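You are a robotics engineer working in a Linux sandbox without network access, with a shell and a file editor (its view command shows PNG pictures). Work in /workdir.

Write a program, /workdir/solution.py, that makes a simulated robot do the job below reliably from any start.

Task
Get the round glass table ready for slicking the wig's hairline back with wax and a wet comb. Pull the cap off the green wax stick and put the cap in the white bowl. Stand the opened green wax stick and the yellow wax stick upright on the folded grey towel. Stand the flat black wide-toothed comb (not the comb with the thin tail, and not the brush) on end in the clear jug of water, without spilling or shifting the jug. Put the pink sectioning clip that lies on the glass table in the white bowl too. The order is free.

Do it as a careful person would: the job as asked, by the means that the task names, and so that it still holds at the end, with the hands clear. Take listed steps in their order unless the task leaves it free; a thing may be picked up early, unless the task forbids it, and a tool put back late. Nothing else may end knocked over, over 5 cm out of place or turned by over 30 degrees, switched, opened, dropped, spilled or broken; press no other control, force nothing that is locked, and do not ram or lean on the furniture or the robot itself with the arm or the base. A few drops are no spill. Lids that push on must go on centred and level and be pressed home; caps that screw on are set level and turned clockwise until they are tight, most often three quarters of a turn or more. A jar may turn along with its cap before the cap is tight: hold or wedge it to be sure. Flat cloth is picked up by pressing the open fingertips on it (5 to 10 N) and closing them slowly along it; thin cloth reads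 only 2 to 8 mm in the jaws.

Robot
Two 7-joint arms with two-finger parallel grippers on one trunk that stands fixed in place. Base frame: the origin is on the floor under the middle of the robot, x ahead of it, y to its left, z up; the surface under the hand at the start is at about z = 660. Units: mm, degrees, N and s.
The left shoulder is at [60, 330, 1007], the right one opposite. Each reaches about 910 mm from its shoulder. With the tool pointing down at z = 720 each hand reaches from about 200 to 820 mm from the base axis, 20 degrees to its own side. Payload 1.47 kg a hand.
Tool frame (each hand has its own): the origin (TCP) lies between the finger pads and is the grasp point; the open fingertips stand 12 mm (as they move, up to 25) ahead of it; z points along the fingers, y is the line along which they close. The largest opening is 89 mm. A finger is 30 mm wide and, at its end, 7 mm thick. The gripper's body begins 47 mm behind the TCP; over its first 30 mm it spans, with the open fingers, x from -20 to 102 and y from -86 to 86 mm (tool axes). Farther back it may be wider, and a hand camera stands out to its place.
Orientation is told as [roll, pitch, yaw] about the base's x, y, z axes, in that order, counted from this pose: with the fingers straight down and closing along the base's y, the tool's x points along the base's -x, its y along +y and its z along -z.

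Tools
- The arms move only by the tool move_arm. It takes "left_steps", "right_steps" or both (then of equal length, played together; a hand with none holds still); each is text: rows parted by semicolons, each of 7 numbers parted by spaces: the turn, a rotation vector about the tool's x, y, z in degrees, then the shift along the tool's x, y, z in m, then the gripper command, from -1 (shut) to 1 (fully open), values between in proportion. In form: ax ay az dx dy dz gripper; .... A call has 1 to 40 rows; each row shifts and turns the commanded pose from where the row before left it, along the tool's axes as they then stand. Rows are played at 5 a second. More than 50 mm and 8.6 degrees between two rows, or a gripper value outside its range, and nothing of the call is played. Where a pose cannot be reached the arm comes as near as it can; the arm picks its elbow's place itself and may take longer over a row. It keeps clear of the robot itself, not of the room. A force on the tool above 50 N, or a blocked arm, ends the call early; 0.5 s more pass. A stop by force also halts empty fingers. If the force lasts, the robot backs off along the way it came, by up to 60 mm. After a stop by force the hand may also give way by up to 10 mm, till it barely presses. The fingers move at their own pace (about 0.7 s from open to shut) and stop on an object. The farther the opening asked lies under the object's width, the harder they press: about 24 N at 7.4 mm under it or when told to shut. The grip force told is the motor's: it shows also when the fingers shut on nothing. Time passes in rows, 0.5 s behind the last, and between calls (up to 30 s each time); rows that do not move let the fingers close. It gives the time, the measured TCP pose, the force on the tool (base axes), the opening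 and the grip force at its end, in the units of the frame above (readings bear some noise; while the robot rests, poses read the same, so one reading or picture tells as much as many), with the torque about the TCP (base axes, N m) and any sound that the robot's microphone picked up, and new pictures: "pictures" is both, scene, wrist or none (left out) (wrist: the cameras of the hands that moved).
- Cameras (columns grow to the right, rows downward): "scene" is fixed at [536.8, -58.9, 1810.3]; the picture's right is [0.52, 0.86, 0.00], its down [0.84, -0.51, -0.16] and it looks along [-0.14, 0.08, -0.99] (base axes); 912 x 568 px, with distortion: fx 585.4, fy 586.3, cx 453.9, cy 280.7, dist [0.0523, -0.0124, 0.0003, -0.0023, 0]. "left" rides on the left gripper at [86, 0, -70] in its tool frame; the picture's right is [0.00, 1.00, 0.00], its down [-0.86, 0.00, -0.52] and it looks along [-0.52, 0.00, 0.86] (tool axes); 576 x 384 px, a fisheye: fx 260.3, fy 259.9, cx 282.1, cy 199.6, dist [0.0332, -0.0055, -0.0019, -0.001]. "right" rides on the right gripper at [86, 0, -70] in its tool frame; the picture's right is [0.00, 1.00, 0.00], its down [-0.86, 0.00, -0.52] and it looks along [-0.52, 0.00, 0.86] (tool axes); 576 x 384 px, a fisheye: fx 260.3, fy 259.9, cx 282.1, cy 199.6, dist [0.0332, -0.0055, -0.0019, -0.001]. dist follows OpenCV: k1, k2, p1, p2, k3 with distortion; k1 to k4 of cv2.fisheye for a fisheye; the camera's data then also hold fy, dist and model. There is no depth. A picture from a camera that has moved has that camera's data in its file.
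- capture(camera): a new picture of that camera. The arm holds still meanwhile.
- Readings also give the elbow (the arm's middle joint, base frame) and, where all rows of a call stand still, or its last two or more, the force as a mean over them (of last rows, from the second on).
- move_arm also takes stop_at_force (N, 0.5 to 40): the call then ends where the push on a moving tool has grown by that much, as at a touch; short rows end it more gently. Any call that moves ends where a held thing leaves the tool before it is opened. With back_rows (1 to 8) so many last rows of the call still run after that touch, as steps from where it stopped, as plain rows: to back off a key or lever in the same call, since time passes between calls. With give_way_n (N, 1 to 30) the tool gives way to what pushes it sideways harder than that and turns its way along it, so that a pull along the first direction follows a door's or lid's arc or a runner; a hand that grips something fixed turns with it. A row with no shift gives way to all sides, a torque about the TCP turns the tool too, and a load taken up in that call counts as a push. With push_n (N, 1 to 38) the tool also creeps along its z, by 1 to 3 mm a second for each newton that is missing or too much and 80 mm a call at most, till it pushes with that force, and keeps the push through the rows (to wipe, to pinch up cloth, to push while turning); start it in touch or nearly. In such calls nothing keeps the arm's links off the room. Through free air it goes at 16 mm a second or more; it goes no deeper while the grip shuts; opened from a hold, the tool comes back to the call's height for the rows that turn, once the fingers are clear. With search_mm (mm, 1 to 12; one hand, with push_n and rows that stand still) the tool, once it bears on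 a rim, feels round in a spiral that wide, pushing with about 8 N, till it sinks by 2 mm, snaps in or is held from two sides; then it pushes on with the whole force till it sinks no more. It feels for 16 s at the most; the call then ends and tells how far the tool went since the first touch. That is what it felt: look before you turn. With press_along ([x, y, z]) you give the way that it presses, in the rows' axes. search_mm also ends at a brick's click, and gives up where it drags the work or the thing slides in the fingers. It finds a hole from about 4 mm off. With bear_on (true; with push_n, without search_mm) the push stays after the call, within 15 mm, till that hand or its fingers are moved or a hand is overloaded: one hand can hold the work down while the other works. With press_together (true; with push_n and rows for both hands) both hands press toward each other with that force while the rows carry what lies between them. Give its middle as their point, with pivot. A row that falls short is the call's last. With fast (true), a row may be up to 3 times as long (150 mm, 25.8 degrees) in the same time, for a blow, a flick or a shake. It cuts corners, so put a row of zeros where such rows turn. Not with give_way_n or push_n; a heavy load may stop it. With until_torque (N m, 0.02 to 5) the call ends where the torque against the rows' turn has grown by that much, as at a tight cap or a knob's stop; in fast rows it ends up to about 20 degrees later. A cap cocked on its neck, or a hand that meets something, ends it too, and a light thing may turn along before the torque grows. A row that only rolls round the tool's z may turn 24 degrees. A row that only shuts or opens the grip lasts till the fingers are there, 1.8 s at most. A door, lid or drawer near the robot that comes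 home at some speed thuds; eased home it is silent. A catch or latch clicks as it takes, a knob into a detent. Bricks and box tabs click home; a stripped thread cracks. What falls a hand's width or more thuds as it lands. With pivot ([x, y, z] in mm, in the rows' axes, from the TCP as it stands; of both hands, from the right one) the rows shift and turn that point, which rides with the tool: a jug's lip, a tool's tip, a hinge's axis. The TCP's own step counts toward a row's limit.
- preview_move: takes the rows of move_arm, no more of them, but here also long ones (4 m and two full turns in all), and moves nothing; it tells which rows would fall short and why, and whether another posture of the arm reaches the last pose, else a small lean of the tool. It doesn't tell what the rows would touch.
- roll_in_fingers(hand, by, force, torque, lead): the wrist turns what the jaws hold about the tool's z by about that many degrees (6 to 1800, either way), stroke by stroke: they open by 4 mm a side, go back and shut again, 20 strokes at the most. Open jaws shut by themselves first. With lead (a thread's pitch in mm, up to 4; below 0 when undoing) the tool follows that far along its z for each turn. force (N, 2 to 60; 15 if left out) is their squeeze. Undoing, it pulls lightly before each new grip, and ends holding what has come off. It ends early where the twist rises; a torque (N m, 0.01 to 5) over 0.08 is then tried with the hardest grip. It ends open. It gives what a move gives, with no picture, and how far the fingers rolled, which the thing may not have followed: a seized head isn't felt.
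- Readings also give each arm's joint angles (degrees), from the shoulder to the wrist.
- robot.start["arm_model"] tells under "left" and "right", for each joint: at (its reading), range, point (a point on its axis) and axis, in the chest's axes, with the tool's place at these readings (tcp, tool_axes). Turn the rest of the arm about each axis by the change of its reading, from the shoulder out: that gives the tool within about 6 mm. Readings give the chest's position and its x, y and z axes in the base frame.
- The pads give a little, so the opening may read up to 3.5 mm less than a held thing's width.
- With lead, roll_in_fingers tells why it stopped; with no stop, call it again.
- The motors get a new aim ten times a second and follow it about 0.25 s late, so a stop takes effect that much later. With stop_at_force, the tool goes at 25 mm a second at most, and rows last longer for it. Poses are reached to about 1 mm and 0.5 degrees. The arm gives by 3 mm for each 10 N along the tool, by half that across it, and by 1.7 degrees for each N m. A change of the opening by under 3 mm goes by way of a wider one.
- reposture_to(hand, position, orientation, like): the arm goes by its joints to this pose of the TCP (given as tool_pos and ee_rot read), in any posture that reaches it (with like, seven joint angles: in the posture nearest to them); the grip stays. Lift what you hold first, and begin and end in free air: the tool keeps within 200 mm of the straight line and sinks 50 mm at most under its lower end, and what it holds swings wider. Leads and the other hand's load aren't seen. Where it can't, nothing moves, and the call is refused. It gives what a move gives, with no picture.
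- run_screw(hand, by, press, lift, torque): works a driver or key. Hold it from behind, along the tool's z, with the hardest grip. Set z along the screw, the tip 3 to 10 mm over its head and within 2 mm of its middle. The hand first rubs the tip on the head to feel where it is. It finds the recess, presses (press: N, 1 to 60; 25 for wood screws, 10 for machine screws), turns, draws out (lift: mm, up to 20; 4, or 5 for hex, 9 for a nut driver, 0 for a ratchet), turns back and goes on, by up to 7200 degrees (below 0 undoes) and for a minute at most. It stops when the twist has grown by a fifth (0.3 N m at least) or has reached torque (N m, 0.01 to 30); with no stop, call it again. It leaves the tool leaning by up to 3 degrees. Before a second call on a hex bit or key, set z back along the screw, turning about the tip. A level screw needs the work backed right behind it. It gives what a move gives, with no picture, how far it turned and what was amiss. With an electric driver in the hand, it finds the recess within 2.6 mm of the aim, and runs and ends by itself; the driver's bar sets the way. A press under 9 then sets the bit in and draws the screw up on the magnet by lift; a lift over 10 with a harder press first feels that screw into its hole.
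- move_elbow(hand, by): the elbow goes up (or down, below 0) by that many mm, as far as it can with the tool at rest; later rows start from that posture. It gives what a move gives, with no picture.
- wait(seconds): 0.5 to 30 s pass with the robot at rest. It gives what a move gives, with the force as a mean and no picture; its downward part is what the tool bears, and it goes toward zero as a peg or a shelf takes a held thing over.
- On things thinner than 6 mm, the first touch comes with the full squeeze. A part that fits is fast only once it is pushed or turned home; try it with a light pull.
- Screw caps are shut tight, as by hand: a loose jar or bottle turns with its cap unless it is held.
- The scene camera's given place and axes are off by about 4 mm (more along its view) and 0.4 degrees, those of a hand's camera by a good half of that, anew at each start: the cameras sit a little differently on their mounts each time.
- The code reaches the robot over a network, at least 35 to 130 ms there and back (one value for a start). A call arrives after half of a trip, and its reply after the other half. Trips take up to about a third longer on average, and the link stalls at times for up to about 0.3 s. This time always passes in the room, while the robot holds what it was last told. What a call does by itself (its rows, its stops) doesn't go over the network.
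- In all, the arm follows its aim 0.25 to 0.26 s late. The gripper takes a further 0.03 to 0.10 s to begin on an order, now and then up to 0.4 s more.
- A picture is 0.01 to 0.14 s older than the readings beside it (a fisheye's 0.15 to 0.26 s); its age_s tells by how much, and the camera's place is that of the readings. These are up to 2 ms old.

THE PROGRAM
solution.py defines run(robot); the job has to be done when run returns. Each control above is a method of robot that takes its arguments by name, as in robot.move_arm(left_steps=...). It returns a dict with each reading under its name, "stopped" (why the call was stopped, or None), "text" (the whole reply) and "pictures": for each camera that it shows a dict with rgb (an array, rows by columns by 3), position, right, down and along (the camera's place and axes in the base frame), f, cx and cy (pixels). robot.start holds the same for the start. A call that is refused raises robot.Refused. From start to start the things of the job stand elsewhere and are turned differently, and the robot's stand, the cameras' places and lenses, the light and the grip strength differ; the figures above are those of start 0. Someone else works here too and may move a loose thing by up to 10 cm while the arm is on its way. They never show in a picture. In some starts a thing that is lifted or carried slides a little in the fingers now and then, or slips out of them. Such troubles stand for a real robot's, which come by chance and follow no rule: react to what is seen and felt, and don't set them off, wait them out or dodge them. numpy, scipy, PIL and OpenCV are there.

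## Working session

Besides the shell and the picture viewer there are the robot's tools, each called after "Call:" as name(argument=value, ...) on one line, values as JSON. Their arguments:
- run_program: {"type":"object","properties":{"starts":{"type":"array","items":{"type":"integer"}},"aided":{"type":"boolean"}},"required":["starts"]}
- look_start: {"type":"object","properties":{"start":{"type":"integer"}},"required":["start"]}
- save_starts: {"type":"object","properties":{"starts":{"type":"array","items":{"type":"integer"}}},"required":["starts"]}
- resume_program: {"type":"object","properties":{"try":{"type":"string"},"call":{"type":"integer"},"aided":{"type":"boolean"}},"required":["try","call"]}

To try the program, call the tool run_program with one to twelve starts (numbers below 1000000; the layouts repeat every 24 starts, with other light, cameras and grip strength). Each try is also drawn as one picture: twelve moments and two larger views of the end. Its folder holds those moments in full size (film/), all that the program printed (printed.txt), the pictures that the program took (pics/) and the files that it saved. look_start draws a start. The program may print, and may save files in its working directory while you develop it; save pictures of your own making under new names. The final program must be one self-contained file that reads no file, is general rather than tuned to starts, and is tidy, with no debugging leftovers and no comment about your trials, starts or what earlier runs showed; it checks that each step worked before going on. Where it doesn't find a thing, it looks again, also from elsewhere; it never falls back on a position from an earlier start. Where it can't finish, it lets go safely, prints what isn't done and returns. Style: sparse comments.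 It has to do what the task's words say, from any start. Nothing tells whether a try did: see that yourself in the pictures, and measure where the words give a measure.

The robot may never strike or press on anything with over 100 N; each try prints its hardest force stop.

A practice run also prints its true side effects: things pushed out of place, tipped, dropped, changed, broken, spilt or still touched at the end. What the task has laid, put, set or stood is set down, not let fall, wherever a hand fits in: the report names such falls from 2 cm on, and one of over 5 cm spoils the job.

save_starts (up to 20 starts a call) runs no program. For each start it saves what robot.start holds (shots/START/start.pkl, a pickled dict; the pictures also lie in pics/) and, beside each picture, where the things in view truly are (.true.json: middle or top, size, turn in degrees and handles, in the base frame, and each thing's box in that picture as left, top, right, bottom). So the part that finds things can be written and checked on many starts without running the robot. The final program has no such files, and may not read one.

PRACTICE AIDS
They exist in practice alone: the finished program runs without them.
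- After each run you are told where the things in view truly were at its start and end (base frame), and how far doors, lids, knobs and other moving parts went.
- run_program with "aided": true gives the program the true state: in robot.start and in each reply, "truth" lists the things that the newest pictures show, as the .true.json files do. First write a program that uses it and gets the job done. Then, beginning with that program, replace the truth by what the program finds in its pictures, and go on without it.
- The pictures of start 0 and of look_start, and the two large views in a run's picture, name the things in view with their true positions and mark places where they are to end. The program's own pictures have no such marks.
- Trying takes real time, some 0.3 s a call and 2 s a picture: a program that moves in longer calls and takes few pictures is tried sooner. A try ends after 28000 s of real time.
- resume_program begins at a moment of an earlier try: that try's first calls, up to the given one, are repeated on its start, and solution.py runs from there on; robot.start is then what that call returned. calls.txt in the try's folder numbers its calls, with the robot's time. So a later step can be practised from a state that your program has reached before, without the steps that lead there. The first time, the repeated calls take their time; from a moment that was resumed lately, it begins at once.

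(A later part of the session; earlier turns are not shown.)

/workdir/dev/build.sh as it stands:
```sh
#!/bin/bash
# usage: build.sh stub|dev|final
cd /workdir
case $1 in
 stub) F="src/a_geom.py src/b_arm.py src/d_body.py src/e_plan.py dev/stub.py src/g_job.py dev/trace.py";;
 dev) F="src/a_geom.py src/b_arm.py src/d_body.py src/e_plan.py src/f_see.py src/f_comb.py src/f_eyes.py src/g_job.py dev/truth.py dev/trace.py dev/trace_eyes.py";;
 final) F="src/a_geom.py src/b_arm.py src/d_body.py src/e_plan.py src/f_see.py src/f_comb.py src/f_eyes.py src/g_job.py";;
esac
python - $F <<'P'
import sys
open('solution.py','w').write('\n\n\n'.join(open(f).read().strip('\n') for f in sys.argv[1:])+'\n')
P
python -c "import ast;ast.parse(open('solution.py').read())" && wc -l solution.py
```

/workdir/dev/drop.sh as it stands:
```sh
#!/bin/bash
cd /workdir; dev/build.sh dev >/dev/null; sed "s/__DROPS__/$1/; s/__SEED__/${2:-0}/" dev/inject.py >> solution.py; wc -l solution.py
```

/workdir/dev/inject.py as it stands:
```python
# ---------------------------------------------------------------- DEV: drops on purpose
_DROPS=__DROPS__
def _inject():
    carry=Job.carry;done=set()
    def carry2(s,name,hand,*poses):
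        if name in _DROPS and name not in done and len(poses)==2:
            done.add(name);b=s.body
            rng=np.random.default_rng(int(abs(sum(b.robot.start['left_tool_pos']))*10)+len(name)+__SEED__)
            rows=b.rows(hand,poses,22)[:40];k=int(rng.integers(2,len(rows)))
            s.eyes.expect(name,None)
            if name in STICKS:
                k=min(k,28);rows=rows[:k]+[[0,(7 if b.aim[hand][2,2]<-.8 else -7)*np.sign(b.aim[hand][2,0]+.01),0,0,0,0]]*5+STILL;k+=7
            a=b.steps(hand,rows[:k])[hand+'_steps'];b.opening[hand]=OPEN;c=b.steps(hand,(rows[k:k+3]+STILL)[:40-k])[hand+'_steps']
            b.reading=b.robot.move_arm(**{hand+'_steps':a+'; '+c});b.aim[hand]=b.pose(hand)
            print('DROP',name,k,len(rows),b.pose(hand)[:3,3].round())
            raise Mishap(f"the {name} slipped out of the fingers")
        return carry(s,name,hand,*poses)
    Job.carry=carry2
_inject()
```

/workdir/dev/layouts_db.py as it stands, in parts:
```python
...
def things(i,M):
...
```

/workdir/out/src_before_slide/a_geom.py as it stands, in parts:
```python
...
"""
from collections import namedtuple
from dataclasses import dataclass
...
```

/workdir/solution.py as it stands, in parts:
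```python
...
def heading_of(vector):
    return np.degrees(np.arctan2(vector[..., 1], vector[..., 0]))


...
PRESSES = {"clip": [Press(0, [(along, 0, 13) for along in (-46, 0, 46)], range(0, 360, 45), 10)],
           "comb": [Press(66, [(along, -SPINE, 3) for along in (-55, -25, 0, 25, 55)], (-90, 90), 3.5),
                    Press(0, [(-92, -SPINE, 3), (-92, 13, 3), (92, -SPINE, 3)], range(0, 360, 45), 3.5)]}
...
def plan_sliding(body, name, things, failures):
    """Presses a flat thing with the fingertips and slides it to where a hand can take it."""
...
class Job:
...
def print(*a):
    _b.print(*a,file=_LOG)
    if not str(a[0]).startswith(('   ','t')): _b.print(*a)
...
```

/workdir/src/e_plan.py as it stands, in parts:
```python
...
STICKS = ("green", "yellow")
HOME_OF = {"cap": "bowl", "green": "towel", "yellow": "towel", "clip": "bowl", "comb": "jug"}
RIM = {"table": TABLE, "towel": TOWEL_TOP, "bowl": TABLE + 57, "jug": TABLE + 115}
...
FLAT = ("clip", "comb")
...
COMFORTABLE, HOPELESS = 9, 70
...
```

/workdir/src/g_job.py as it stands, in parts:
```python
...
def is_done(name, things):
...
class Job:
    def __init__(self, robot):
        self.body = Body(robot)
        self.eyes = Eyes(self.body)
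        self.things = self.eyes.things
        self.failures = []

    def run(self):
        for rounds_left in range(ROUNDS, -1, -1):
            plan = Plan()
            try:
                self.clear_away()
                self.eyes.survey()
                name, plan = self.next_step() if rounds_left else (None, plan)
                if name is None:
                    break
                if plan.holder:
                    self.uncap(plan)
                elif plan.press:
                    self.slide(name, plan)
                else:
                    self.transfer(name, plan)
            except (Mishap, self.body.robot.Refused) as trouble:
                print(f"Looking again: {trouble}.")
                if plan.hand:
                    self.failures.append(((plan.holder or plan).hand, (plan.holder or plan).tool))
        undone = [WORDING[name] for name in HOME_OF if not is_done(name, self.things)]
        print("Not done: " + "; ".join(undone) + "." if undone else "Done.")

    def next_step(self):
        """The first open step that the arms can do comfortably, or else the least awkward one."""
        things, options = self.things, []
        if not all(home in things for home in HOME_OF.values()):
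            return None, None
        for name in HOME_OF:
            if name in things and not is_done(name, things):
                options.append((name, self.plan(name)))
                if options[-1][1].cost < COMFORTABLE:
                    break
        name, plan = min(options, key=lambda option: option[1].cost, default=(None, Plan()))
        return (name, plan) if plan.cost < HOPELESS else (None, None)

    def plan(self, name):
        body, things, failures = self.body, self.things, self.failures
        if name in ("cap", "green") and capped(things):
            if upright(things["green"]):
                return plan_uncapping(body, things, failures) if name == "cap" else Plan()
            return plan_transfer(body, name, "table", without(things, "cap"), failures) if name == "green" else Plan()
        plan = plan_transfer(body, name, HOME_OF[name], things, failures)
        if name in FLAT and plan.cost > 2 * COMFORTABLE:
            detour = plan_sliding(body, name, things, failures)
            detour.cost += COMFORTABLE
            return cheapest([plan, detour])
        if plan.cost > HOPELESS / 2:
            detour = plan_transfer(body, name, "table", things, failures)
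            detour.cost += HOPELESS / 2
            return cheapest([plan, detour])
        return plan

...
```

```bash
cd /workdir && python - <<'E'
s=open('src/e_plan.py').read()
s=s.replace('HOME_OF = {"cap": "bowl", "green": "towel", "yellow": "towel",','HOME_OF = {"cap": "bowl", "yellow": "towel", "green": "towel",')
open('src/e_plan.py','w').write(s)
s=open('src/a_geom.py').read()
s=s.replace('from collections import namedtuple','from collections import Counter, namedtuple')
open('src/a_geom.py','w').write(s)
s=open('src/g_job.py').read()
s=s.replace("        self.failures = []\n","        self.failures, self.setbacks = [], Counter()\n")
s=s.replace('''(plan.holder or plan).tool))
''','''(plan.holder or plan).tool))
                    self.setbacks[name] += 1
''')
a=s.index('        for name in HOME_OF:\n            if name in things and not');b=s.index('    def plan(self')
s=s[:a]+'''        for name in HOME_OF:
            if name in things and not is_done(name, things) and (plan := self.plan(name)).cost < HOPELESS:
                options.append((plan.cost + 2 * self.setbacks[name], name, plan))
                if options[-1][0] < COMFORTABLE:
                    break
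        return min(options, default=(0, None, None))[1:]

'''+s[b:]
open('src/g_job.py','w').write(s)
E
sed -n 19,62p src/g_job.py; dev/build.sh dev
```

```text
class Job:
    def __init__(self, robot):
        self.body = Body(robot)
        self.eyes = Eyes(self.body)
        self.things = self.eyes.things
        self.failures, self.setbacks = [], Counter()

    def run(self):
        for rounds_left in range(ROUNDS, -1, -1):
            plan = Plan()
            try:
                self.clear_away()
                self.eyes.survey()
                name, plan = self.next_step() if rounds_left else (None, plan)
                if name is None:
                    break
                if plan.holder:
                    self.uncap(plan)
                elif plan.press:
                    self.slide(name, plan)
                else:
                    self.transfer(name, plan)
            except (Mishap, self.body.robot.Refused) as trouble:
                print(f"Looking again: {trouble}.")
                if plan.hand:
                    self.failures.append(((plan.holder or plan).hand, (plan.holder or plan).tool))
                    self.setbacks[name] += 1
        undone = [WORDING[name] for name in HOME_OF if not is_done(name, self.things)]
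        print("Not done: " + "; ".join(undone) + "." if undone else "Done.")

    def next_step(self):
        """The first open step that the arms can do comfortably, or else the least awkward one."""
        things, options = self.things, []
        if not all(home in things for home in HOME_OF.values()):
            return None, None
        for name in HOME_OF:
            if name in things and not is_done(name, things) and (plan := self.plan(name)).cost < HOPELESS:
                options.append((plan.cost + 2 * self.setbacks[name], name, plan))
                if options[-1][0] < COMFORTABLE:
                    break
        return min(options, default=(0, None, None))[1:]

    def plan(self, name):
1735 solution.py
```

Call:
run_program(starts=[137,128], aided=true)

```text
start 137: the program ran to its end; ended at 324 s after 193 calls; force stops 0; side effects: none; picture: runs/026_start137/film.png
truly, at the start (base frame, mm): green hair wax stick middle [537.0, -113.0, 718.0], turned 45.0 degrees; tint bowl middle [427.0, -55.0, 689.0], turned -152.0 degrees; folded hand towel middle [745.0, 175.0, 687.0], turned 48.0 degrees; yellow hair wax stick middle [636.0, -322.0, 718.0], turned 23.0 degrees; wide-tooth comb middle [488.0, 251.0, 663.0], turned 136.0 degrees; water jug middle [860.0, 16.0, 717.0], turned -78.0 degrees; sectioning clip middle [551.0, 12.0, 665.0], turned 132.0 degrees; yellow stick wax middle [636.0, -322.0, 760.0], slid to 8.0 (shut 0.0, open 8.0); wax stick cap middle [537.0, -113.0, 766.0], turned 45.0 degrees; yellow wax stick twist base middle [636.0, -322.0, 666.0], turned to 540.0 degrees (shut 0.0, open 540.0); green wax stick twist base middle [537.0, -113.0, 666.0], turned to -0.0 degrees (shut 0.0, open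 540.0); tail comb middle [785.0, -311.0, 662.0], turned 70.0 degrees; pink clip jaw middle [551.0, 12.0, 672.0], turned to -0.0 degrees (shut 0.0, open 28.0)
truly, at the end (base frame, mm): green hair wax stick middle [778.0, 215.0, 774.0], turned 60.0 degrees; tint bowl middle [429.0, -57.0, 689.0], turned -152.0 degrees; folded hand towel middle [745.0, 175.0, 687.0], turned 48.0 degrees; yellow hair wax stick middle [707.0, 134.0, 774.0], turned -6.0 degrees; wide-tooth comb middle [885.0, 28.0, 756.0], turned -172.0 degrees; water jug middle [860.0, 16.0, 717.0], turned -78.0 degrees; sectioning clip middle [418.0, -69.0, 695.0], turned -7.0 degrees
truly, parts that move: yellow stick wax slides from 0 (shut) to 8 (open) mm: 8 at the start, 8 to 8 on the way, 8 at the end; yellow wax stick twist base turns from 0 (shut) to 540 (open) degrees: 540 at the start, 538.8 to 540 on the way, 538.8 at the end; green wax stick twist base turns from 0 (shut) to 540 (open) degrees: -0 at the start, -0 to 0.3 on the way, 0 at the end; pink clip jaw turns from 0 (shut) to 28 (open) degrees: -0 at the start, -0 to -0 on the way, -0 at the end; foam mousse pump slides from 0 (shut) to 13 (open) mm: -0 at the start, -0 to -0 on the way, -0 at the end
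Done.

start 128: the program ran to its end; ended at 353 s after 217 calls; force stops 0; side effects: none; picture: runs/026_start128/film.png
truly, at the start (base frame, mm): green hair wax stick middle [361.0, -361.0, 718.0], turned 45.0 degrees; tint bowl middle [226.0, -301.0, 689.0], turned -40.0 degrees; folded hand towel middle [488.0, -127.0, 687.0], turned 131.0 degrees; yellow hair wax stick middle [459.0, -569.0, 718.0], turned 23.0 degrees; wide-tooth comb middle [223.0, -29.0, 663.0], turned 51.0 degrees; water jug middle [715.0, -395.0, 717.0], turned 178.0 degrees; sectioning clip middle [530.0, -465.0, 665.0], turned 23.0 degrees; wax stick cap middle [361.0, -361.0, 766.0], turned 45.0 degrees; green wax stick twist base middle [361.0, -361.0, 666.0], turned to -0.0 degrees (shut 0.0, open 540.0); yellow stick wax middle [459.0, -569.0, 760.0], slid to 8.0 (shut 0.0, open 8.0); foam mousse pump middle [637.0, 140.0, 821.0], slid to -0.0 (shut 0.0, open 13.0); pink clip jaw middle [530.0, -465.0, 672.0], turned to -0.0 degrees (shut 0.0, open 28.0); foam mousse bottle middle [636.0, 141.0, 733.0], turned 45.0 degrees; yellow wax stick twist base middle [459.0, -569.0, 666.0], turned to 540.0 degrees (shut 0.0, open 540.0)
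truly, at the end (base frame, mm): green hair wax stick middle [524.0, -168.0, 774.0], turned 89.0 degrees; tint bowl middle [226.0, -302.0, 689.0], turned -40.0 degrees; folded hand towel middle [488.0, -127.0, 687.0], turned 131.0 degrees; yellow hair wax stick middle [453.0, -86.0, 774.0], turned 83.0 degrees; wide-tooth comb middle [708.0, -416.0, 756.0], turned 51.0 degrees; water jug middle [715.0, -395.0, 717.0], turned 178.0 degrees; sectioning clip middle [210.0, -326.0, 697.0], turned -1.0 degrees; yellow stick wax middle [453.0, -86.0, 815.0], slid to 8.0 (shut 0.0, open 8.0); pink clip jaw middle [213.0, -325.0, 703.0], turned to -0.0 degrees (shut 0.0, open 28.0); wax stick cap middle [240.0, -296.0, 681.0], turned -32.0 degrees; foam mousse pump middle [637.0, 140.0, 821.0], slid to -0.0 (shut 0.0, open 13.0)
truly, parts that move: green wax stick twist base turns from 0 (shut) to 540 (open) degrees: -0 at the start, -0 to 0.1 on the way, 0.1 at the end; yellow stick wax slides from 0 (shut) to 8 (open) mm: 8 at the start, 8 to 8 on the way, 8 at the end; foam mousse pump slides from 0 (shut) to 13 (open) mm: -0 at the start, -0 to -0 on the way, -0 at the end; pink clip jaw turns from 0 (shut) to 28 (open) degrees: -0 at the start, -0 to -0 on the way, -0 at the end; yellow wax stick twist base turns from 0 (shut) to 540 (open) degrees: 540 at the start, 540 to 540 on the way, 540 at the end
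Done.
```

```bash
cd /workdir && cat > dev/force_slide.py <<'E'
# ---------------------------------------------------------------- DEV: slide first
def _force():
    plan0,slide0=Job.plan,Job.slide;slid=set()
    for n in ('cap','green','yellow'): HOME_OF.pop(n)
    PRESSES['comb']=PRESSES['comb'][1:];PRESSES['clip']=[PRESSES['clip'][0]._replace(spots=((-46,0),(46,0)))]
    def plan2(s,name):
        if name not in slid:
            p=plan_sliding(s.body,name,s.things,s.failures)
            if p.cost<HOPELESS: p.cost=min(p.cost,8);return p
        return plan0(s,name)
    def slide2(s,name,plan):
        p=s.things[name];slide0(s,name,plan);slid.add(name);e=s.things[name]
        print('   SLID',name,p[:2,3].round(),round(heading_of(p[:,0])),'->',e[:2,3].round(),round(heading_of(e[:,0])))
    Job.plan,Job.slide=plan2,slide2
_force()
E
dev/build.sh dev; cat dev/force_slide.py >> solution.py
```

```text
1735 solution.py
```

Call:
run_program(starts=[138,139,140], aided=true)

```text
start 138: the program ran to its end; ended at 219 s after 124 calls; force stops 0; side effects: none; picture: runs/027_start138/film.png
truly, at the start (base frame, mm): green hair wax stick middle [560.0, -100.0, 718.0], turned 90.0 degrees; tint bowl middle [429.0, -129.0, 689.0], turned -89.0 degrees; folded hand towel middle [482.0, 217.0, 687.0], turned 13.0 degrees; yellow hair wax stick middle [777.0, -177.0, 718.0], turned 68.0 degrees; wide-tooth comb middle [244.0, 181.0, 663.0], turned 110.0 degrees; water jug middle [749.0, -8.0, 717.0], turned 106.0 degrees; sectioning clip middle [635.0, -166.0, 665.0], turned -16.0 degrees; foam mousse pump middle [401.0, 450.0, 821.0], slid to -0.0 (shut 0.0, open 13.0); wax stick cap middle [560.0, -100.0, 766.0], turned 90.0 degrees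; foam mousse bottle middle [400.0, 450.0, 733.0], turned 90.0 degrees; green wax stick twist base middle [560.0, -100.0, 666.0], turned to -0.0 degrees (shut 0.0, open 540.0)
truly, at the end (base frame, mm): green hair wax stick middle [560.0, -100.0, 718.0], turned 90.0 degrees; tint bowl middle [430.0, -128.0, 689.0], turned -89.0 degrees; folded hand towel middle [482.0, 217.0, 687.0], turned 13.0 degrees; yellow hair wax stick middle [777.0, -177.0, 718.0], turned 68.0 degrees; wide-tooth comb middle [750.0, -47.0, 754.0], turned 82.0 degrees; water jug middle [749.0, -8.0, 717.0], turned 106.0 degrees; sectioning clip middle [417.0, -138.0, 694.0], turned -21.0 degrees; foam mousse pump middle [401.0, 450.0, 821.0], slid to -0.0 (shut 0.0, open 13.0); foam mousse bottle middle [400.0, 450.0, 733.0], turned 90.0 degrees
truly, parts that move: foam mousse pump slides from 0 (shut) to 13 (open) mm: -0 at the start, -0 to -0 on the way, -0 at the end; green wax stick twist base turns from 0 (shut) to 540 (open) degrees: -0 at the start, -0 to -0 on the way, -0 at the end; yellow stick wax slides from 0 (shut) to 8 (open) mm: 8 at the start, 8 to 8 on the way, 8 at the end; pink clip jaw turns from 0 (shut) to 28 (open) degrees: -0 at the start, -0 to -0 on the way, -0 at the end; yellow wax stick twist base turns from 0 (shut) to 540 (open) degrees: 540 at the start, 540 to 540 on the way, 540 at the end
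Done.

start 139: the program ran to its end; ended at 302 s after 171 calls; force stops 0; side effects: none; picture: runs/027_start139/film.png
truly, at the start (base frame, mm): green hair wax stick middle [560.0, -50.0, 718.0], turned 90.0 degrees; tint bowl middle [403.0, -74.0, 689.0], turned -84.0 degrees; folded hand towel middle [508.0, 196.0, 687.0], turned -4.0 degrees; yellow hair wax stick middle [777.0, -127.0, 718.0], turned 68.0 degrees; wide-tooth comb middle [215.0, 213.0, 663.0], turned 60.0 degrees; water jug middle [865.0, 277.0, 717.0], turned -109.0 degrees; sectioning clip middle [671.0, -84.0, 665.0], turned 68.0 degrees; wax stick cap middle [560.0, -50.0, 766.0], turned 90.0 degrees; green wax stick twist base middle [560.0, -50.0, 666.0], turned to -0.0 degrees (shut 0.0, open 540.0); foam mousse pump middle [401.0, 500.0, 821.0], slid to -0.0 (shut 0.0, open 13.0); pink clip jaw middle [671.0, -84.0, 672.0], turned to -0.0 degrees (shut 0.0, open 28.0); yellow stick wax middle [777.0, -127.0, 760.0], slid to 8.0 (shut 0.0, open 8.0); foam mousse bottle middle [400.0, 500.0, 733.0], turned 90.0 degrees
truly, at the end (base frame, mm): green hair wax stick middle [560.0, -50.0, 718.0], turned 90.0 degrees; tint bowl middle [403.0, -74.0, 689.0], turned -85.0 degrees; folded hand towel middle [508.0, 196.0, 687.0], turned -4.0 degrees; yellow hair wax stick middle [777.0, -127.0, 718.0], turned 68.0 degrees; wide-tooth comb middle [891.0, 273.0, 756.0], turned 151.0 degrees; water jug middle [865.0, 277.0, 717.0], turned -109.0 degrees; sectioning clip middle [405.0, -52.0, 696.0], turned 140.0 degrees; foam mousse pump middle [401.0, 500.0, 821.0], slid to -0.0 (shut 0.0, open 13.0); foam mousse bottle middle [400.0, 500.0, 733.0], turned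 90.0 degrees
truly, parts that move: green wax stick twist base turns from 0 (shut) to 540 (open) degrees: -0 at the start, -0 to -0 on the way, -0 at the end; foam mousse pump slides from 0 (shut) to 13 (open) mm: -0 at the start, -0 to -0 on the way, -0 at the end; pink clip jaw turns from 0 (shut) to 28 (open) degrees: -0 at the start, -0 to 11 on the way, -0 at the end; yellow stick wax slides from 0 (shut) to 8 (open) mm: 8 at the start, 8 to 8 on the way, 8 at the end; yellow wax stick twist base turns from 0 (shut) to 540 (open) degrees: 540 at the start, 540 to 540 on the way, 540 at the end
Looking again: the comb is not where it was.
Done.

start 140: the program ran to its end; ended at 296 s after 169 calls; force stops 0; side effects: none; picture: runs/027_start140/film.png
truly, at the start (base frame, mm): green hair wax stick middle [560.0, -100.0, 718.0], turned 90.0 degrees; tint bowl middle [366.0, -87.0, 689.0], turned -3.0 degrees; folded hand towel middle [424.0, 151.0, 687.0], turned -122.0 degrees; yellow hair wax stick middle [777.0, -177.0, 718.0], turned 68.0 degrees; wide-tooth comb middle [219.0, 205.0, 663.0], turned -94.0 degrees; water jug middle [822.0, 230.0, 717.0], turned 108.0 degrees; sectioning clip middle [636.0, 132.0, 665.0], turned 108.0 degrees; wax stick cap middle [560.0, -100.0, 766.0], turned 90.0 degrees; foam mousse pump middle [401.0, 450.0, 821.0], slid to -0.0 (shut 0.0, open 13.0); foam mousse bottle middle [400.0, 450.0, 733.0], turned 90.0 degrees; green wax stick twist base middle [560.0, -100.0, 666.0], turned to -0.0 degrees (shut 0.0, open 540.0)
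truly, at the end (base frame, mm): green hair wax stick middle [560.0, -100.0, 718.0], turned 90.0 degrees; tint bowl middle [366.0, -86.0, 689.0], turned -4.0 degrees; folded hand towel middle [424.0, 151.0, 687.0], turned -122.0 degrees; yellow hair wax stick middle [777.0, -177.0, 718.0], turned 68.0 degrees; wide-tooth comb middle [845.0, 199.0, 756.0], turned 140.0 degrees; water jug middle [822.0, 230.0, 717.0], turned 108.0 degrees; sectioning clip middle [351.0, -81.0, 695.0], turned -145.0 degrees; foam mousse pump middle [401.0, 450.0, 821.0], slid to -0.0 (shut 0.0, open 13.0); foam mousse bottle middle [400.0, 450.0, 733.0], turned 90.0 degrees
truly, parts that move: foam mousse pump slides from 0 (shut) to 13 (open) mm: -0 at the start, -0 to -0 on the way, -0 at the end; green wax stick twist base turns from 0 (shut) to 540 (open) degrees: -0 at the start, -0 to -0 on the way, -0 at the end; pink clip jaw turns from 0 (shut) to 28 (open) degrees: -0 at the start, -0 to 0.1 on the way, -0 at the end; yellow stick wax slides from 0 (shut) to 8 (open) mm: 8 at the start, 8 to 8 on the way, 8 at the end; yellow wax stick twist base turns from 0 (shut) to 540 (open) degrees: 540 at the start, 540 to 540 on the way, 540 at the end
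Looking again: the clip is not where it was.
Looking again: the clip slipped out of the fingers.
Done.
```

```bash
cd /workdir && for r in runs/027_*; do echo $r; grep -E -A10 "SLID" $r/log.txt | grep -E "SLID|^      (clip|comb)" | cut -c1-150;  grep -E "STEP|stopped|Looking|gap 0" $r/log.txt | cut -c1-150; done
```

```text
runs/027_start138
   SLID clip [ 631. -166.] 164 -> [ 656. -191.] 179
      clip: clip q0.83 s0.93 v1.8 e6.5 -> at [ 653. -188.  660.] ERR 5
      comb: comb q0.69 s1.00 v2.0 e6.9 -> kept ERR 5
   SLID comb [239. 180.] -70 -> [239. 130.] -70
      clip: clip q0.69 s0.74 v0.8 e7.9 -> at [ 401. -133.  701.] ERR 17
      comb: comb q0.54 s1.00 v1.7 e5.5 ANY comb q0.54 s1.00 v1.7 e5.5 -> at [237. 133. 663.] ERR 3
t10 STEP clip right cost 2.4 slide0
   t55 r [ 680. -176.  696.] gap 0.0 touch 
t69 STEP clip right cost 0.5 bowl
t120 STEP comb left cost 5.8 slide0
   t144 l [284. 108. 693.] gap 0.1 touch 
t156 STEP comb left cost 0.4 jug
runs/027_start139
   SLID clip [673. -81.] 70 -> [698. -56.] 70
      clip: clip q0.77 s0.97 v1.6 e7.3 -> at [698. -56. 660.] ERR 3
      comb: comb q0.77 s1.00 v2.1 e5.2 -> kept ERR 3
   SLID comb [217. 214.] -121 -> [292. 214.] -120
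      clip: clip q0.81 s0.77 v1.3 e7.8 -> at [397. -42. 701.] ERR 13
      comb: comb q0.67 s1.00 v1.6 e4.9 -> at [298. 221. 663.] ERR 4
   SLID comb [240. 211.] -121 -> [290. 211.] -121
      clip: clip q0.82 s0.77 v1.3 e7.8 -> kept ERR 13
      comb: comb q0.66 s1.00 v1.6 e5.0 -> at [294. 211. 663.] ERR 4
t11 STEP clip right cost 2.8 slide0
   t53 r [ 661. -134.  704.] gap 0.0 touch 
t66 STEP clip right cost 1.3 bowl
t118 STEP comb right cost 6.6 slide0
   t146 r [257. 288. 692.] gap 0.2 touch 
t163 STEP comb left cost 1.0 jug
Looking again: the comb is not where it was.
t189 STEP comb right cost 15.5 slide0
   t229 r [283. 295. 692.] gap 0.0 touch 
t242 STEP comb left cost 3.2 jug
runs/027_start140
   SLID clip [648. 225.] 112 -> [673. 250.] 112
      clip: clip q0.80 s0.94 v1.7 e5.8 -> at [676. 246. 660.] ERR 4
      comb: comb q0.79 s1.00 v2.6 e5.2 -> at [221. 207. 663.] ERR 3
   SLID comb [221. 207.] 86 -> [271. 232.] 71
      clip: clip q0.79 s0.84 v1.2 e8.0 -> at [352. -82. 701.] ERR 2
      comb: comb q0.57 s1.00 v1.5 e7.5 ANY comb q0.57 s1.00 v1.5 e7.5 -> at [274. 237. 663.] ERR 2
t9 STEP clip left cost 1.4 slide0
Looking again: the clip is not where it was.
t59 STEP clip left cost 1.5 slide0
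   t84 l [632. 261. 694.] gap 0.0 touch 
t98 STEP clip left cost 0.0 bowl
   t126 l [652. 255. 787.] gap 0.1 stopped in row 8 (left hand): the held thing left the tool; the commanded pose is now the measured one 
Looking again: the clip slipped out of the fingers.
t134 STEP clip left cost 0.7 bowl
t187 STEP comb right cost 8.0 slide0
   t215 r [213. 296. 694.] gap 0.0 touch 
t231 STEP comb left cost 1.6 jug
```

```bash
cd /workdir && dev/build.sh dev
```

```text
1735 solution.py
```

Call:
run_program(starts=[141,142,143,144,145,146,147,148], aided=true)

```text
start 141: the program ran to its end; ended at 418 s after 242 calls; force stops 0; side effects: none; picture: runs/028_start141/film.png
truly, at the start (base frame, mm): green hair wax stick middle [560.0, -50.0, 718.0], turned 90.0 degrees; tint bowl middle [429.0, -36.0, 689.0], turned -14.0 degrees; folded hand towel middle [486.0, 228.0, 687.0], turned -143.0 degrees; yellow hair wax stick middle [777.0, -128.0, 718.0], turned 68.0 degrees; wide-tooth comb middle [239.0, 118.0, 663.0], turned 67.0 degrees; water jug middle [716.0, 245.0, 717.0], turned 81.0 degrees; sectioning clip middle [571.0, -138.0, 665.0], turned -65.0 degrees; wax stick cap middle [560.0, -50.0, 766.0], turned 90.0 degrees; foam mousse pump middle [401.0, 500.0, 821.0], slid to -0.0 (shut 0.0, open 13.0); pink clip jaw middle [570.0, -137.0, 672.0], turned to -0.0 degrees (shut 0.0, open 28.0)
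truly, at the end (base frame, mm): green hair wax stick middle [531.0, 267.0, 774.0], turned 135.0 degrees; tint bowl middle [429.0, -37.0, 689.0], turned -14.0 degrees; folded hand towel middle [486.0, 228.0, 687.0], turned -143.0 degrees; yellow hair wax stick middle [445.0, 198.0, 774.0], turned -171.0 degrees; wide-tooth comb middle [719.0, 206.0, 756.0], turned 105.0 degrees; water jug middle [716.0, 245.0, 717.0], turned 81.0 degrees; sectioning clip middle [416.0, -17.0, 696.0], turned 69.0 degrees; foam mousse pump middle [401.0, 500.0, 821.0], slid to -0.0 (shut 0.0, open 13.0); yellow stick wax middle [445.0, 198.0, 815.0], slid to 8.0 (shut 0.0, open 8.0); foam mousse bottle middle [400.0, 500.0, 733.0], turned 90.0 degrees; green wax stick twist base middle [531.0, 267.0, 721.0], turned to 0.0 degrees (shut 0.0, open 540.0); yellow wax stick twist base middle [445.0, 198.0, 721.0], turned to 539.8 degrees (shut 0.0, open 540.0)
truly, parts that move: foam mousse pump slides from 0 (shut) to 13 (open) mm: -0 at the start, -0 to -0 on the way, -0 at the end; pink clip jaw turns from 0 (shut) to 28 (open) degrees: -0 at the start, -0 to 1.1 on the way, -0 at the end; yellow stick wax slides from 0 (shut) to 8 (open) mm: 8 at the start, 8 to 8 on the way, 8 at the end; yellow wax stick twist base turns from 0 (shut) to 540 (open) degrees: 540 at the start, 539.8 to 540 on the way, 539.8 at the end; green wax stick twist base turns from 0 (shut) to 540 (open) degrees: -0 at the start, -0 to 0.3 on the way, 0 at the end
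Looking again: the comb slipped out of the fingers.
Done.

start 142: the program ran to its end; ended at 307 s after 189 calls; force stops 0; side effects: none; picture: runs/028_start142/film.png
truly, at the start (base frame, mm): green hair wax stick middle [537.0, -113.0, 718.0], turned 45.0 degrees; tint bowl middle [426.0, 20.0, 689.0], turned 55.0 degrees; folded hand towel middle [643.0, 106.0, 687.0], turned 45.0 degrees; yellow hair wax stick middle [636.0, -322.0, 718.0], turned 23.0 degrees; wide-tooth comb middle [460.0, 251.0, 663.0], turned 102.0 degrees; water jug middle [863.0, 21.0, 717.0], turned 97.0 degrees; sectioning clip middle [498.0, -242.0, 665.0], turned -19.0 degrees; yellow stick wax middle [636.0, -322.0, 760.0], slid to 8.0 (shut 0.0, open 8.0); wax stick cap middle [537.0, -113.0, 766.0], turned 45.0 degrees; pink clip jaw middle [498.0, -242.0, 672.0], turned to -0.0 degrees (shut 0.0, open 28.0); yellow wax stick twist base middle [636.0, -322.0, 666.0], turned to 540.0 degrees (shut 0.0, open 540.0); green wax stick twist base middle [537.0, -113.0, 666.0], turned to -0.0 degrees (shut 0.0, open 540.0); tail comb middle [785.0, -311.0, 662.0], turned 70.0 degrees
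truly, at the end (base frame, mm): green hair wax stick middle [691.0, 158.0, 774.0], turned -31.0 degrees; tint bowl middle [427.0, 20.0, 689.0], turned 55.0 degrees; folded hand towel middle [643.0, 106.0, 687.0], turned 45.0 degrees; yellow hair wax stick middle [603.0, 71.0, 774.0], turned -6.0 degrees; wide-tooth comb middle [841.0, -4.0, 756.0], turned 32.0 degrees; water jug middle [863.0, 21.0, 717.0], turned 97.0 degrees; sectioning clip middle [437.0, 0.0, 696.0], turned -12.0 degrees
truly, parts that move: yellow stick wax slides from 0 (shut) to 8 (open) mm: 8 at the start, 8 to 8 on the way, 8 at the end; pink clip jaw turns from 0 (shut) to 28 (open) degrees: -0 at the start, -0 to 0.6 on the way, -0 at the end; yellow wax stick twist base turns from 0 (shut) to 540 (open) degrees: 540 at the start, 539.5 to 540 on the way, 539.5 at the end; green wax stick twist base turns from 0 (shut) to 540 (open) degrees: -0 at the start, -0 to 1.2 on the way, 1.2 at the end; foam mousse pump slides from 0 (shut) to 13 (open) mm: -0 at the start, -0 to -0 on the way, -0 at the end; spray trigger turns from 0 (shut) to 22 (open) degrees: -0 at the start, -0 to -0 on the way, -0 at the end
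Done.

start 143: the program ran to its end; ended at 372 s after 218 calls; force stops 0; side effects: none; picture: runs/028_start143/film.png
truly, at the start (base frame, mm): green hair wax stick middle [510.0, -50.0, 718.0], turned 90.0 degrees; tint bowl middle [336.0, -69.0, 689.0], turned -102.0 degrees; folded hand towel middle [404.0, 228.0, 687.0], turned 160.0 degrees; yellow hair wax stick middle [727.0, -127.0, 718.0], turned 68.0 degrees; wide-tooth comb middle [201.0, 256.0, 663.0], turned 99.0 degrees; water jug middle [632.0, 159.0, 717.0], turned -93.0 degrees; sectioning clip middle [559.0, -140.0, 665.0], turned 110.0 degrees; wax stick cap middle [510.0, -50.0, 766.0], turned 90.0 degrees; pink clip jaw middle [559.0, -141.0, 672.0], turned to -0.0 degrees (shut 0.0, open 28.0); green wax stick twist base middle [510.0, -50.0, 666.0], turned to -0.0 degrees (shut 0.0, open 540.0); yellow stick wax middle [727.0, -127.0, 760.0], slid to 8.0 (shut 0.0, open 8.0); foam mousse pump middle [351.0, 500.0, 821.0], slid to -0.0 (shut 0.0, open 13.0); yellow wax stick twist base middle [727.0, -127.0, 666.0], turned to 540.0 degrees (shut 0.0, open 540.0)
truly, at the end (base frame, mm): green hair wax stick middle [456.0, 218.0, 774.0], turned 75.0 degrees; tint bowl middle [338.0, -68.0, 689.0], turned -102.0 degrees; folded hand towel middle [404.0, 228.0, 687.0], turned 160.0 degrees; yellow hair wax stick middle [353.0, 254.0, 774.0], turned 161.0 degrees; wide-tooth comb middle [619.0, 145.0, 756.0], turned 58.0 degrees; water jug middle [632.0, 159.0, 717.0], turned -93.0 degrees; sectioning clip middle [317.0, -73.0, 696.0], turned 143.0 degrees; foam mousse pump middle [351.0, 500.0, 821.0], slid to -0.0 (shut 0.0, open 13.0); yellow stick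 wax middle [353.0, 254.0, 815.0], slid to 8.0 (shut 0.0, open 8.0); foam mousse bottle middle [350.0, 500.0, 733.0], turned 90.0 degrees; yellow wax stick twist base middle [353.0, 254.0, 721.0], turned to 539.4 degrees (shut 0.0, open 540.0); green wax stick twist base middle [456.0, 218.0, 721.0], turned to 0.0 degrees (shut 0.0, open 540.0)
truly, parts that move: pink clip jaw turns from 0 (shut) to 28 (open) degrees: -0 at the start, -0 to 0.5 on the way, -0 at the end; green wax stick twist base turns from 0 (shut) to 540 (open) degrees: -0 at the start, -0 to -0 on the way, 0 at the end; yellow stick wax slides from 0 (shut) to 8 (open) mm: 8 at the start, 8 to 8 on the way, 8 at the end; foam mousse pump slides from 0 (shut) to 13 (open) mm: -0 at the start, -0 to -0 on the way, -0 at the end; yellow wax stick twist base turns from 0 (shut) to 540 (open) degrees: 540 at the start, 539.4 to 540 on the way, 539.4 at the end
Done.

start 144: the program ran to its end; ended at 320 s after 194 calls; force stops 0; side effects: none; picture: runs/028_start144/film.png
truly, at the start (base frame, mm): green hair wax stick middle [467.0, -113.0, 718.0], turned 45.0 degrees; tint bowl middle [326.0, 6.0, 689.0], turned -144.0 degrees; folded hand towel middle [715.0, 132.0, 687.0], turned 153.0 degrees; yellow hair wax stick middle [565.0, -322.0, 718.0], turned 23.0 degrees; wide-tooth comb middle [483.0, 334.0, 663.0], turned -112.0 degrees; water jug middle [647.0, -135.0, 717.0], turned 179.0 degrees; sectioning clip middle [397.0, -158.0, 665.0], turned 133.0 degrees; wax stick cap middle [467.0, -113.0, 766.0], turned 45.0 degrees; yellow stick wax middle [565.0, -322.0, 760.0], slid to 8.0 (shut 0.0, open 8.0); pink clip jaw middle [397.0, -158.0, 672.0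], turned to -0.0 degrees (shut 0.0, open 28.0); green wax stick twist base middle [467.0, -113.0, 666.0], turned to -0.0 degrees (shut 0.0, open 540.0); yellow wax stick twist base middle [565.0, -322.0, 666.0], turned to 540.0 degrees (shut 0.0, open 540.0); foam mousse pump middle [744.0, 388.0, 821.0], slid to -0.0 (shut 0.0, open 13.0)
truly, at the end (base frame, mm): green hair wax stick middle [778.0, 98.0, 774.0], turned 90.0 degrees; tint bowl middle [327.0, 7.0, 689.0], turned -144.0 degrees; folded hand towel middle [715.0, 132.0, 687.0], turned 153.0 degrees; yellow hair wax stick middle [660.0, 156.0, 774.0], turned -54.0 degrees; wide-tooth comb middle [685.0, -127.0, 756.0], turned -157.0 degrees; water jug middle [647.0, -135.0, 717.0], turned 179.0 degrees; sectioning clip middle [309.0, 4.0, 695.0], turned -50.0 degrees
truly, parts that move: yellow stick wax slides from 0 (shut) to 8 (open) mm: 8 at the start, 8 to 8 on the way, 8 at the end; pink clip jaw turns from 0 (shut) to 28 (open) degrees: -0 at the start, -0 to -0 on the way, -0 at the end; green wax stick twist base turns from 0 (shut) to 540 (open) degrees: -0 at the start, -0 to 0.5 on the way, 0.5 at the end; yellow wax stick twist base turns from 0 (shut) to 540 (open) degrees: 540 at the start, 539.8 to 540 on the way, 540 at the end; foam mousse pump slides from 0 (shut) to 13 (open) mm: -0 at the start, -0 to -0 on the way, -0 at the end
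Done.

start 145: the program ran to its end; ended at 365 s after 217 calls; force stops 0; side effects: none; picture: runs/028_start145/film.png
truly, at the start (base frame, mm): green hair wax stick middle [361.0, -361.0, 718.0], turned 45.0 degrees; tint bowl middle [242.0, -242.0, 689.0], turned 141.0 degrees; folded hand towel middle [561.0, -118.0, 687.0], turned 129.0 degrees; yellow hair wax stick middle [459.0, -569.0, 718.0], turned 23.0 degrees; wide-tooth comb middle [234.0, -52.0, 663.0], turned -145.0 degrees; water jug middle [674.0, -367.0, 717.0], turned 140.0 degrees; sectioning clip middle [333.0, -503.0, 665.0], turned 38.0 degrees; wax stick cap middle [361.0, -361.0, 766.0], turned 45.0 degrees; yellow stick wax middle [459.0, -569.0, 760.0], slid to 8.0 (shut 0.0, open 8.0); pink clip jaw middle [333.0, -503.0, 672.0], turned to -0.0 degrees (shut 0.0, open 28.0); green wax stick twist base middle [361.0, -361.0, 666.0], turned to -0.0 degrees (shut 0.0, open 540.0); yellow wax stick twist base middle [459.0, -569.0, 666.0], turned to 540.0 degrees (shut 0.0, open 540.0); foam mousse pump middle [637.0, 140.0, 821.0], slid to -0.0 (shut 0.0, open 13.0); tail comb middle [608.0, -559.0, 662.0], turned 70.0 degrees
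truly, at the end (base frame, mm): green hair wax stick middle [591.0, -156.0, 774.0], turned 90.0 degrees; tint bowl middle [242.0, -243.0, 689.0], turned 141.0 degrees; folded hand towel middle [561.0, -118.0, 687.0], turned 129.0 degrees; yellow hair wax stick middle [534.0, -75.0, 774.0], turned 98.0 degrees; wide-tooth comb middle [683.0, -401.0, 755.0], turned 92.0 degrees; water jug middle [674.0, -367.0, 717.0], turned 140.0 degrees; sectioning clip middle [222.0, -250.0, 696.0], turned 148.0 degrees; pink clip jaw middle [226.0, -252.0, 701.0], turned to -0.0 degrees (shut 0.0, open 28.0); yellow stick wax middle [534.0, -75.0, 815.0], slid to 8.0 (shut 0.0, open 8.0); wax stick cap middle [253.0, -231.0, 681.0], turned 30.0 degrees; foam mousse pump middle [637.0, 140.0, 821.0], slid to -0.0 (shut 0.0, open 13.0)
truly, parts that move: yellow stick wax slides from 0 (shut) to 8 (open) mm: 8 at the start, 8 to 8 on the way, 8 at the end; pink clip jaw turns from 0 (shut) to 28 (open) degrees: -0 at the start, -0 to -0 on the way, -0 at the end; green wax stick twist base turns from 0 (shut) to 540 (open) degrees: -0 at the start, -0 to 0.4 on the way, 0.4 at the end; yellow wax stick twist base turns from 0 (shut) to 540 (open) degrees: 540 at the start, 539.9 to 540 on the way, 539.9 at the end; foam mousse pump slides from 0 (shut) to 13 (open) mm: -0 at the start, -0 to -0 on the way, -0 at the end
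Done.

start 146: the program ran to its end; ended at 376 s after 216 calls; force stops 0; side effects: none; picture: runs/028_start146/film.png
truly, at the start (base frame, mm): green hair wax stick middle [560.0, -100.0, 718.0], turned 90.0 degrees; tint bowl middle [401.0, -121.0, 689.0], turned 44.0 degrees; folded hand towel middle [503.0, 175.0, 687.0], turned 171.0 degrees; yellow hair wax stick middle [777.0, -177.0, 718.0], turned 68.0 degrees; wide-tooth comb middle [232.0, 64.0, 663.0], turned -72.0 degrees; water jug middle [734.0, 64.0, 717.0], turned 36.0 degrees; sectioning clip middle [660.0, -212.0, 665.0], turned -26.0 degrees; wax stick cap middle [560.0, -100.0, 766.0], turned 90.0 degrees; foam mousse pump middle [401.0, 450.0, 821.0], slid to -0.0 (shut 0.0, open 13.0)
truly, at the end (base frame, mm): green hair wax stick middle [560.0, 174.0, 774.0], turned 29.0 degrees; tint bowl middle [402.0, -121.0, 689.0], turned 44.0 degrees; folded hand towel middle [503.0, 175.0, 687.0], turned 171.0 degrees; yellow hair wax stick middle [447.0, 185.0, 774.0], turned 113.0 degrees; wide-tooth comb middle [748.0, 74.0, 756.0], turned -143.0 degrees; water jug middle [734.0, 64.0, 717.0], turned 36.0 degrees; sectioning clip middle [388.0, -133.0, 695.0], turned -19.0 degrees; foam mousse pump middle [401.0, 450.0, 821.0], slid to -0.0 (shut 0.0, open 13.0); yellow stick wax middle [447.0, 185.0, 815.0], slid to 8.0 (shut 0.0, open 8.0); foam mousse bottle middle [400.0, 450.0, 733.0], turned 90.0 degrees; yellow wax stick twist base middle [447.0, 185.0, 721.0], turned to 539.5 degrees (shut 0.0, open 540.0)
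truly, parts that move: foam mousse pump slides from 0 (shut) to 13 (open) mm: -0 at the start, -0 to -0 on the way, -0 at the end; yellow stick wax slides from 0 (shut) to 8 (open) mm: 8 at the start, 8 to 8 on the way, 8 at the end; green wax stick twist base turns from 0 (shut) to 540 (open) degrees: -0 at the start, -0 to 0.4 on the way, 0 at the end; pink clip jaw turns from 0 (shut) to 28 (open) degrees: -0 at the start, -0 to -0 on the way, -0 at the end; yellow wax stick twist base turns from 0 (shut) to 540 (open) degrees: 540 at the start, 539.5 to 540 on the way, 539.5 at the end
Done.

start 147: the program ran to its end; ended at 318 s after 191 calls; force stops 0; side effects: none; picture: runs/028_start147/film.png
truly, at the start (base frame, mm): green hair wax stick middle [510.0, -100.0, 718.0], turned 90.0 degrees; tint bowl middle [390.0, -154.0, 689.0], turned -12.0 degrees; folded hand towel middle [428.0, 162.0, 687.0], turned -96.0 degrees; yellow hair wax stick middle [727.0, -177.0, 718.0], turned 68.0 degrees; wide-tooth comb middle [278.0, 299.0, 663.0], turned -92.0 degrees; water jug middle [625.0, 31.0, 717.0], turned 21.0 degrees; sectioning clip middle [606.0, -109.0, 665.0], turned -17.0 degrees; wax stick cap middle [510.0, -100.0, 766.0], turned 90.0 degrees; green wax stick twist base middle [510.0, -100.0, 666.0], turned to -0.0 degrees (shut 0.0, open 540.0); pink clip jaw middle [605.0, -109.0, 672.0], turned to -0.0 degrees (shut 0.0, open 28.0); yellow stick wax middle [727.0, -177.0, 760.0], slid to 8.0 (shut 0.0, open 8.0); foam mousse pump middle [351.0, 450.0, 821.0], slid to -0.0 (shut 0.0, open 13.0); yellow wax stick twist base middle [727.0, -177.0, 666.0], turned to 540.0 degrees (shut 0.0, open 540.0)
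truly, at the end (base frame, mm): green hair wax stick middle [426.0, 110.0, 774.0], turned 151.0 degrees; tint bowl middle [391.0, -156.0, 689.0], turned -12.0 degrees; folded hand towel middle [428.0, 162.0, 687.0], turned -96.0 degrees; yellow hair wax stick middle [435.0, 219.0, 774.0], turned 158.0 degrees; wide-tooth comb middle [612.0, 54.0, 756.0], turned -82.0 degrees; water jug middle [625.0, 31.0, 717.0], turned 21.0 degrees; sectioning clip middle [395.0, -176.0, 696.0], turned -27.0 degrees; foam mousse pump middle [351.0, 450.0, 821.0], slid to -0.0 (shut 0.0, open 13.0); yellow stick wax middle [435.0, 219.0, 815.0], slid to 8.0 (shut 0.0, open 8.0); foam mousse bottle middle [350.0, 450.0, 733.0], turned 90.0 degrees; pink clip jaw middle [392.0, -174.0, 701.0], turned to -0.0 degrees (shut 0.0, open 28.0)
truly, parts that move: green wax stick twist base turns from 0 (shut) to 540 (open) degrees: -0 at the start, -0 to 0.4 on the way, 0.4 at the end; pink clip jaw turns from 0 (shut) to 28 (open) degrees: -0 at the start, -0 to -0 on the way, -0 at the end; yellow stick wax slides from 0 (shut) to 8 (open) mm: 8 at the start, 8 to 8 on the way, 8 at the end; foam mousse pump slides from 0 (shut) to 13 (open) mm: -0 at the start, -0 to -0 on the way, -0 at the end; yellow wax stick twist base turns from 0 (shut) to 540 (open) degrees: 540 at the start, 539.9 to 540 on the way, 540 at the end
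Done.

start 148: the program ran to its end; ended at 390 s after 245 calls; force stops 0; side effects: none; picture: runs/028_start148/film.png
truly, at the start (base frame, mm): green hair wax stick middle [537.0, -113.0, 718.0], turned 45.0 degrees; tint bowl middle [418.0, 11.0, 689.0], turned -76.0 degrees; folded hand towel middle [625.0, 148.0, 687.0], turned 52.0 degrees; yellow hair wax stick middle [636.0, -322.0, 718.0], turned 23.0 degrees; wide-tooth comb middle [601.0, 387.0, 663.0], turned 30.0 degrees; water jug middle [790.0, -22.0, 717.0], turned -128.0 degrees; sectioning clip middle [714.0, -261.0, 665.0], turned -135.0 degrees; wax stick cap middle [537.0, -113.0, 766.0], turned 45.0 degrees; yellow stick wax middle [636.0, -322.0, 760.0], slid to 8.0 (shut 0.0, open 8.0); green wax stick twist base middle [537.0, -113.0, 666.0], turned to -0.0 degrees (shut 0.0, open 540.0); yellow wax stick twist base middle [636.0, -322.0, 666.0], turned to 540.0 degrees (shut 0.0, open 540.0)
truly, at the end (base frame, mm): green hair wax stick middle [590.0, 109.0, 774.0], turned 90.0 degrees; tint bowl middle [418.0, 11.0, 689.0], turned -76.0 degrees; folded hand towel middle [625.0, 148.0, 687.0], turned 52.0 degrees; yellow hair wax stick middle [658.0, 198.0, 774.0], turned 126.0 degrees; wide-tooth comb middle [810.0, -37.0, 756.0], turned 123.0 degrees; water jug middle [790.0, -22.0, 717.0], turned -128.0 degrees; sectioning clip middle [403.0, 18.0, 695.0], turned 39.0 degrees; yellow stick wax middle [658.0, 198.0, 815.0], slid to 8.0 (shut 0.0, open 8.0)
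truly, parts that move: yellow stick wax slides from 0 (shut) to 8 (open) mm: 8 at the start, 8 to 8 on the way, 8 at the end; green wax stick twist base turns from 0 (shut) to 540 (open) degrees: -0 at the start, -0 to 0.1 on the way, 0.1 at the end; yellow wax stick twist base turns from 0 (shut) to 540 (open) degrees: 540 at the start, 540 to 540 on the way, 540 at the end; pink clip jaw turns from 0 (shut) to 28 (open) degrees: -0 at the start, -0 to 11.2 on the way, -0 at the end; foam mousse pump slides from 0 (shut) to 13 (open) mm: -0 at the start, -0 to -0 on the way, -0 at the end
Looking again: the clip slipped out of the fingers.
Looking again: the clip slipped out of the fingers.
Done.
```

```bash
cd /workdir && python - <<'E'
s=open('dev/inject.py').read()
s=s.replace("done=set()","done=Counter()").replace("name not in done and","done[name]<(2 if name in FLAT else 1) and").replace("done.add(name)","done[name]+=1").replace("+len(name)+","+len(name)+17*done[name]+")
s=s.replace("k=int(rng.integers(2,len(rows)))","k=min(int(7+rng.exponential(7)),len(rows)-1) if name in FLAT else int(rng.integers(2,len(rows)))")
open('dev/inject.py','w').write(s)
E
dev/drop.sh "('clip','comb')" 1
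```

```text
1754 solution.py
```

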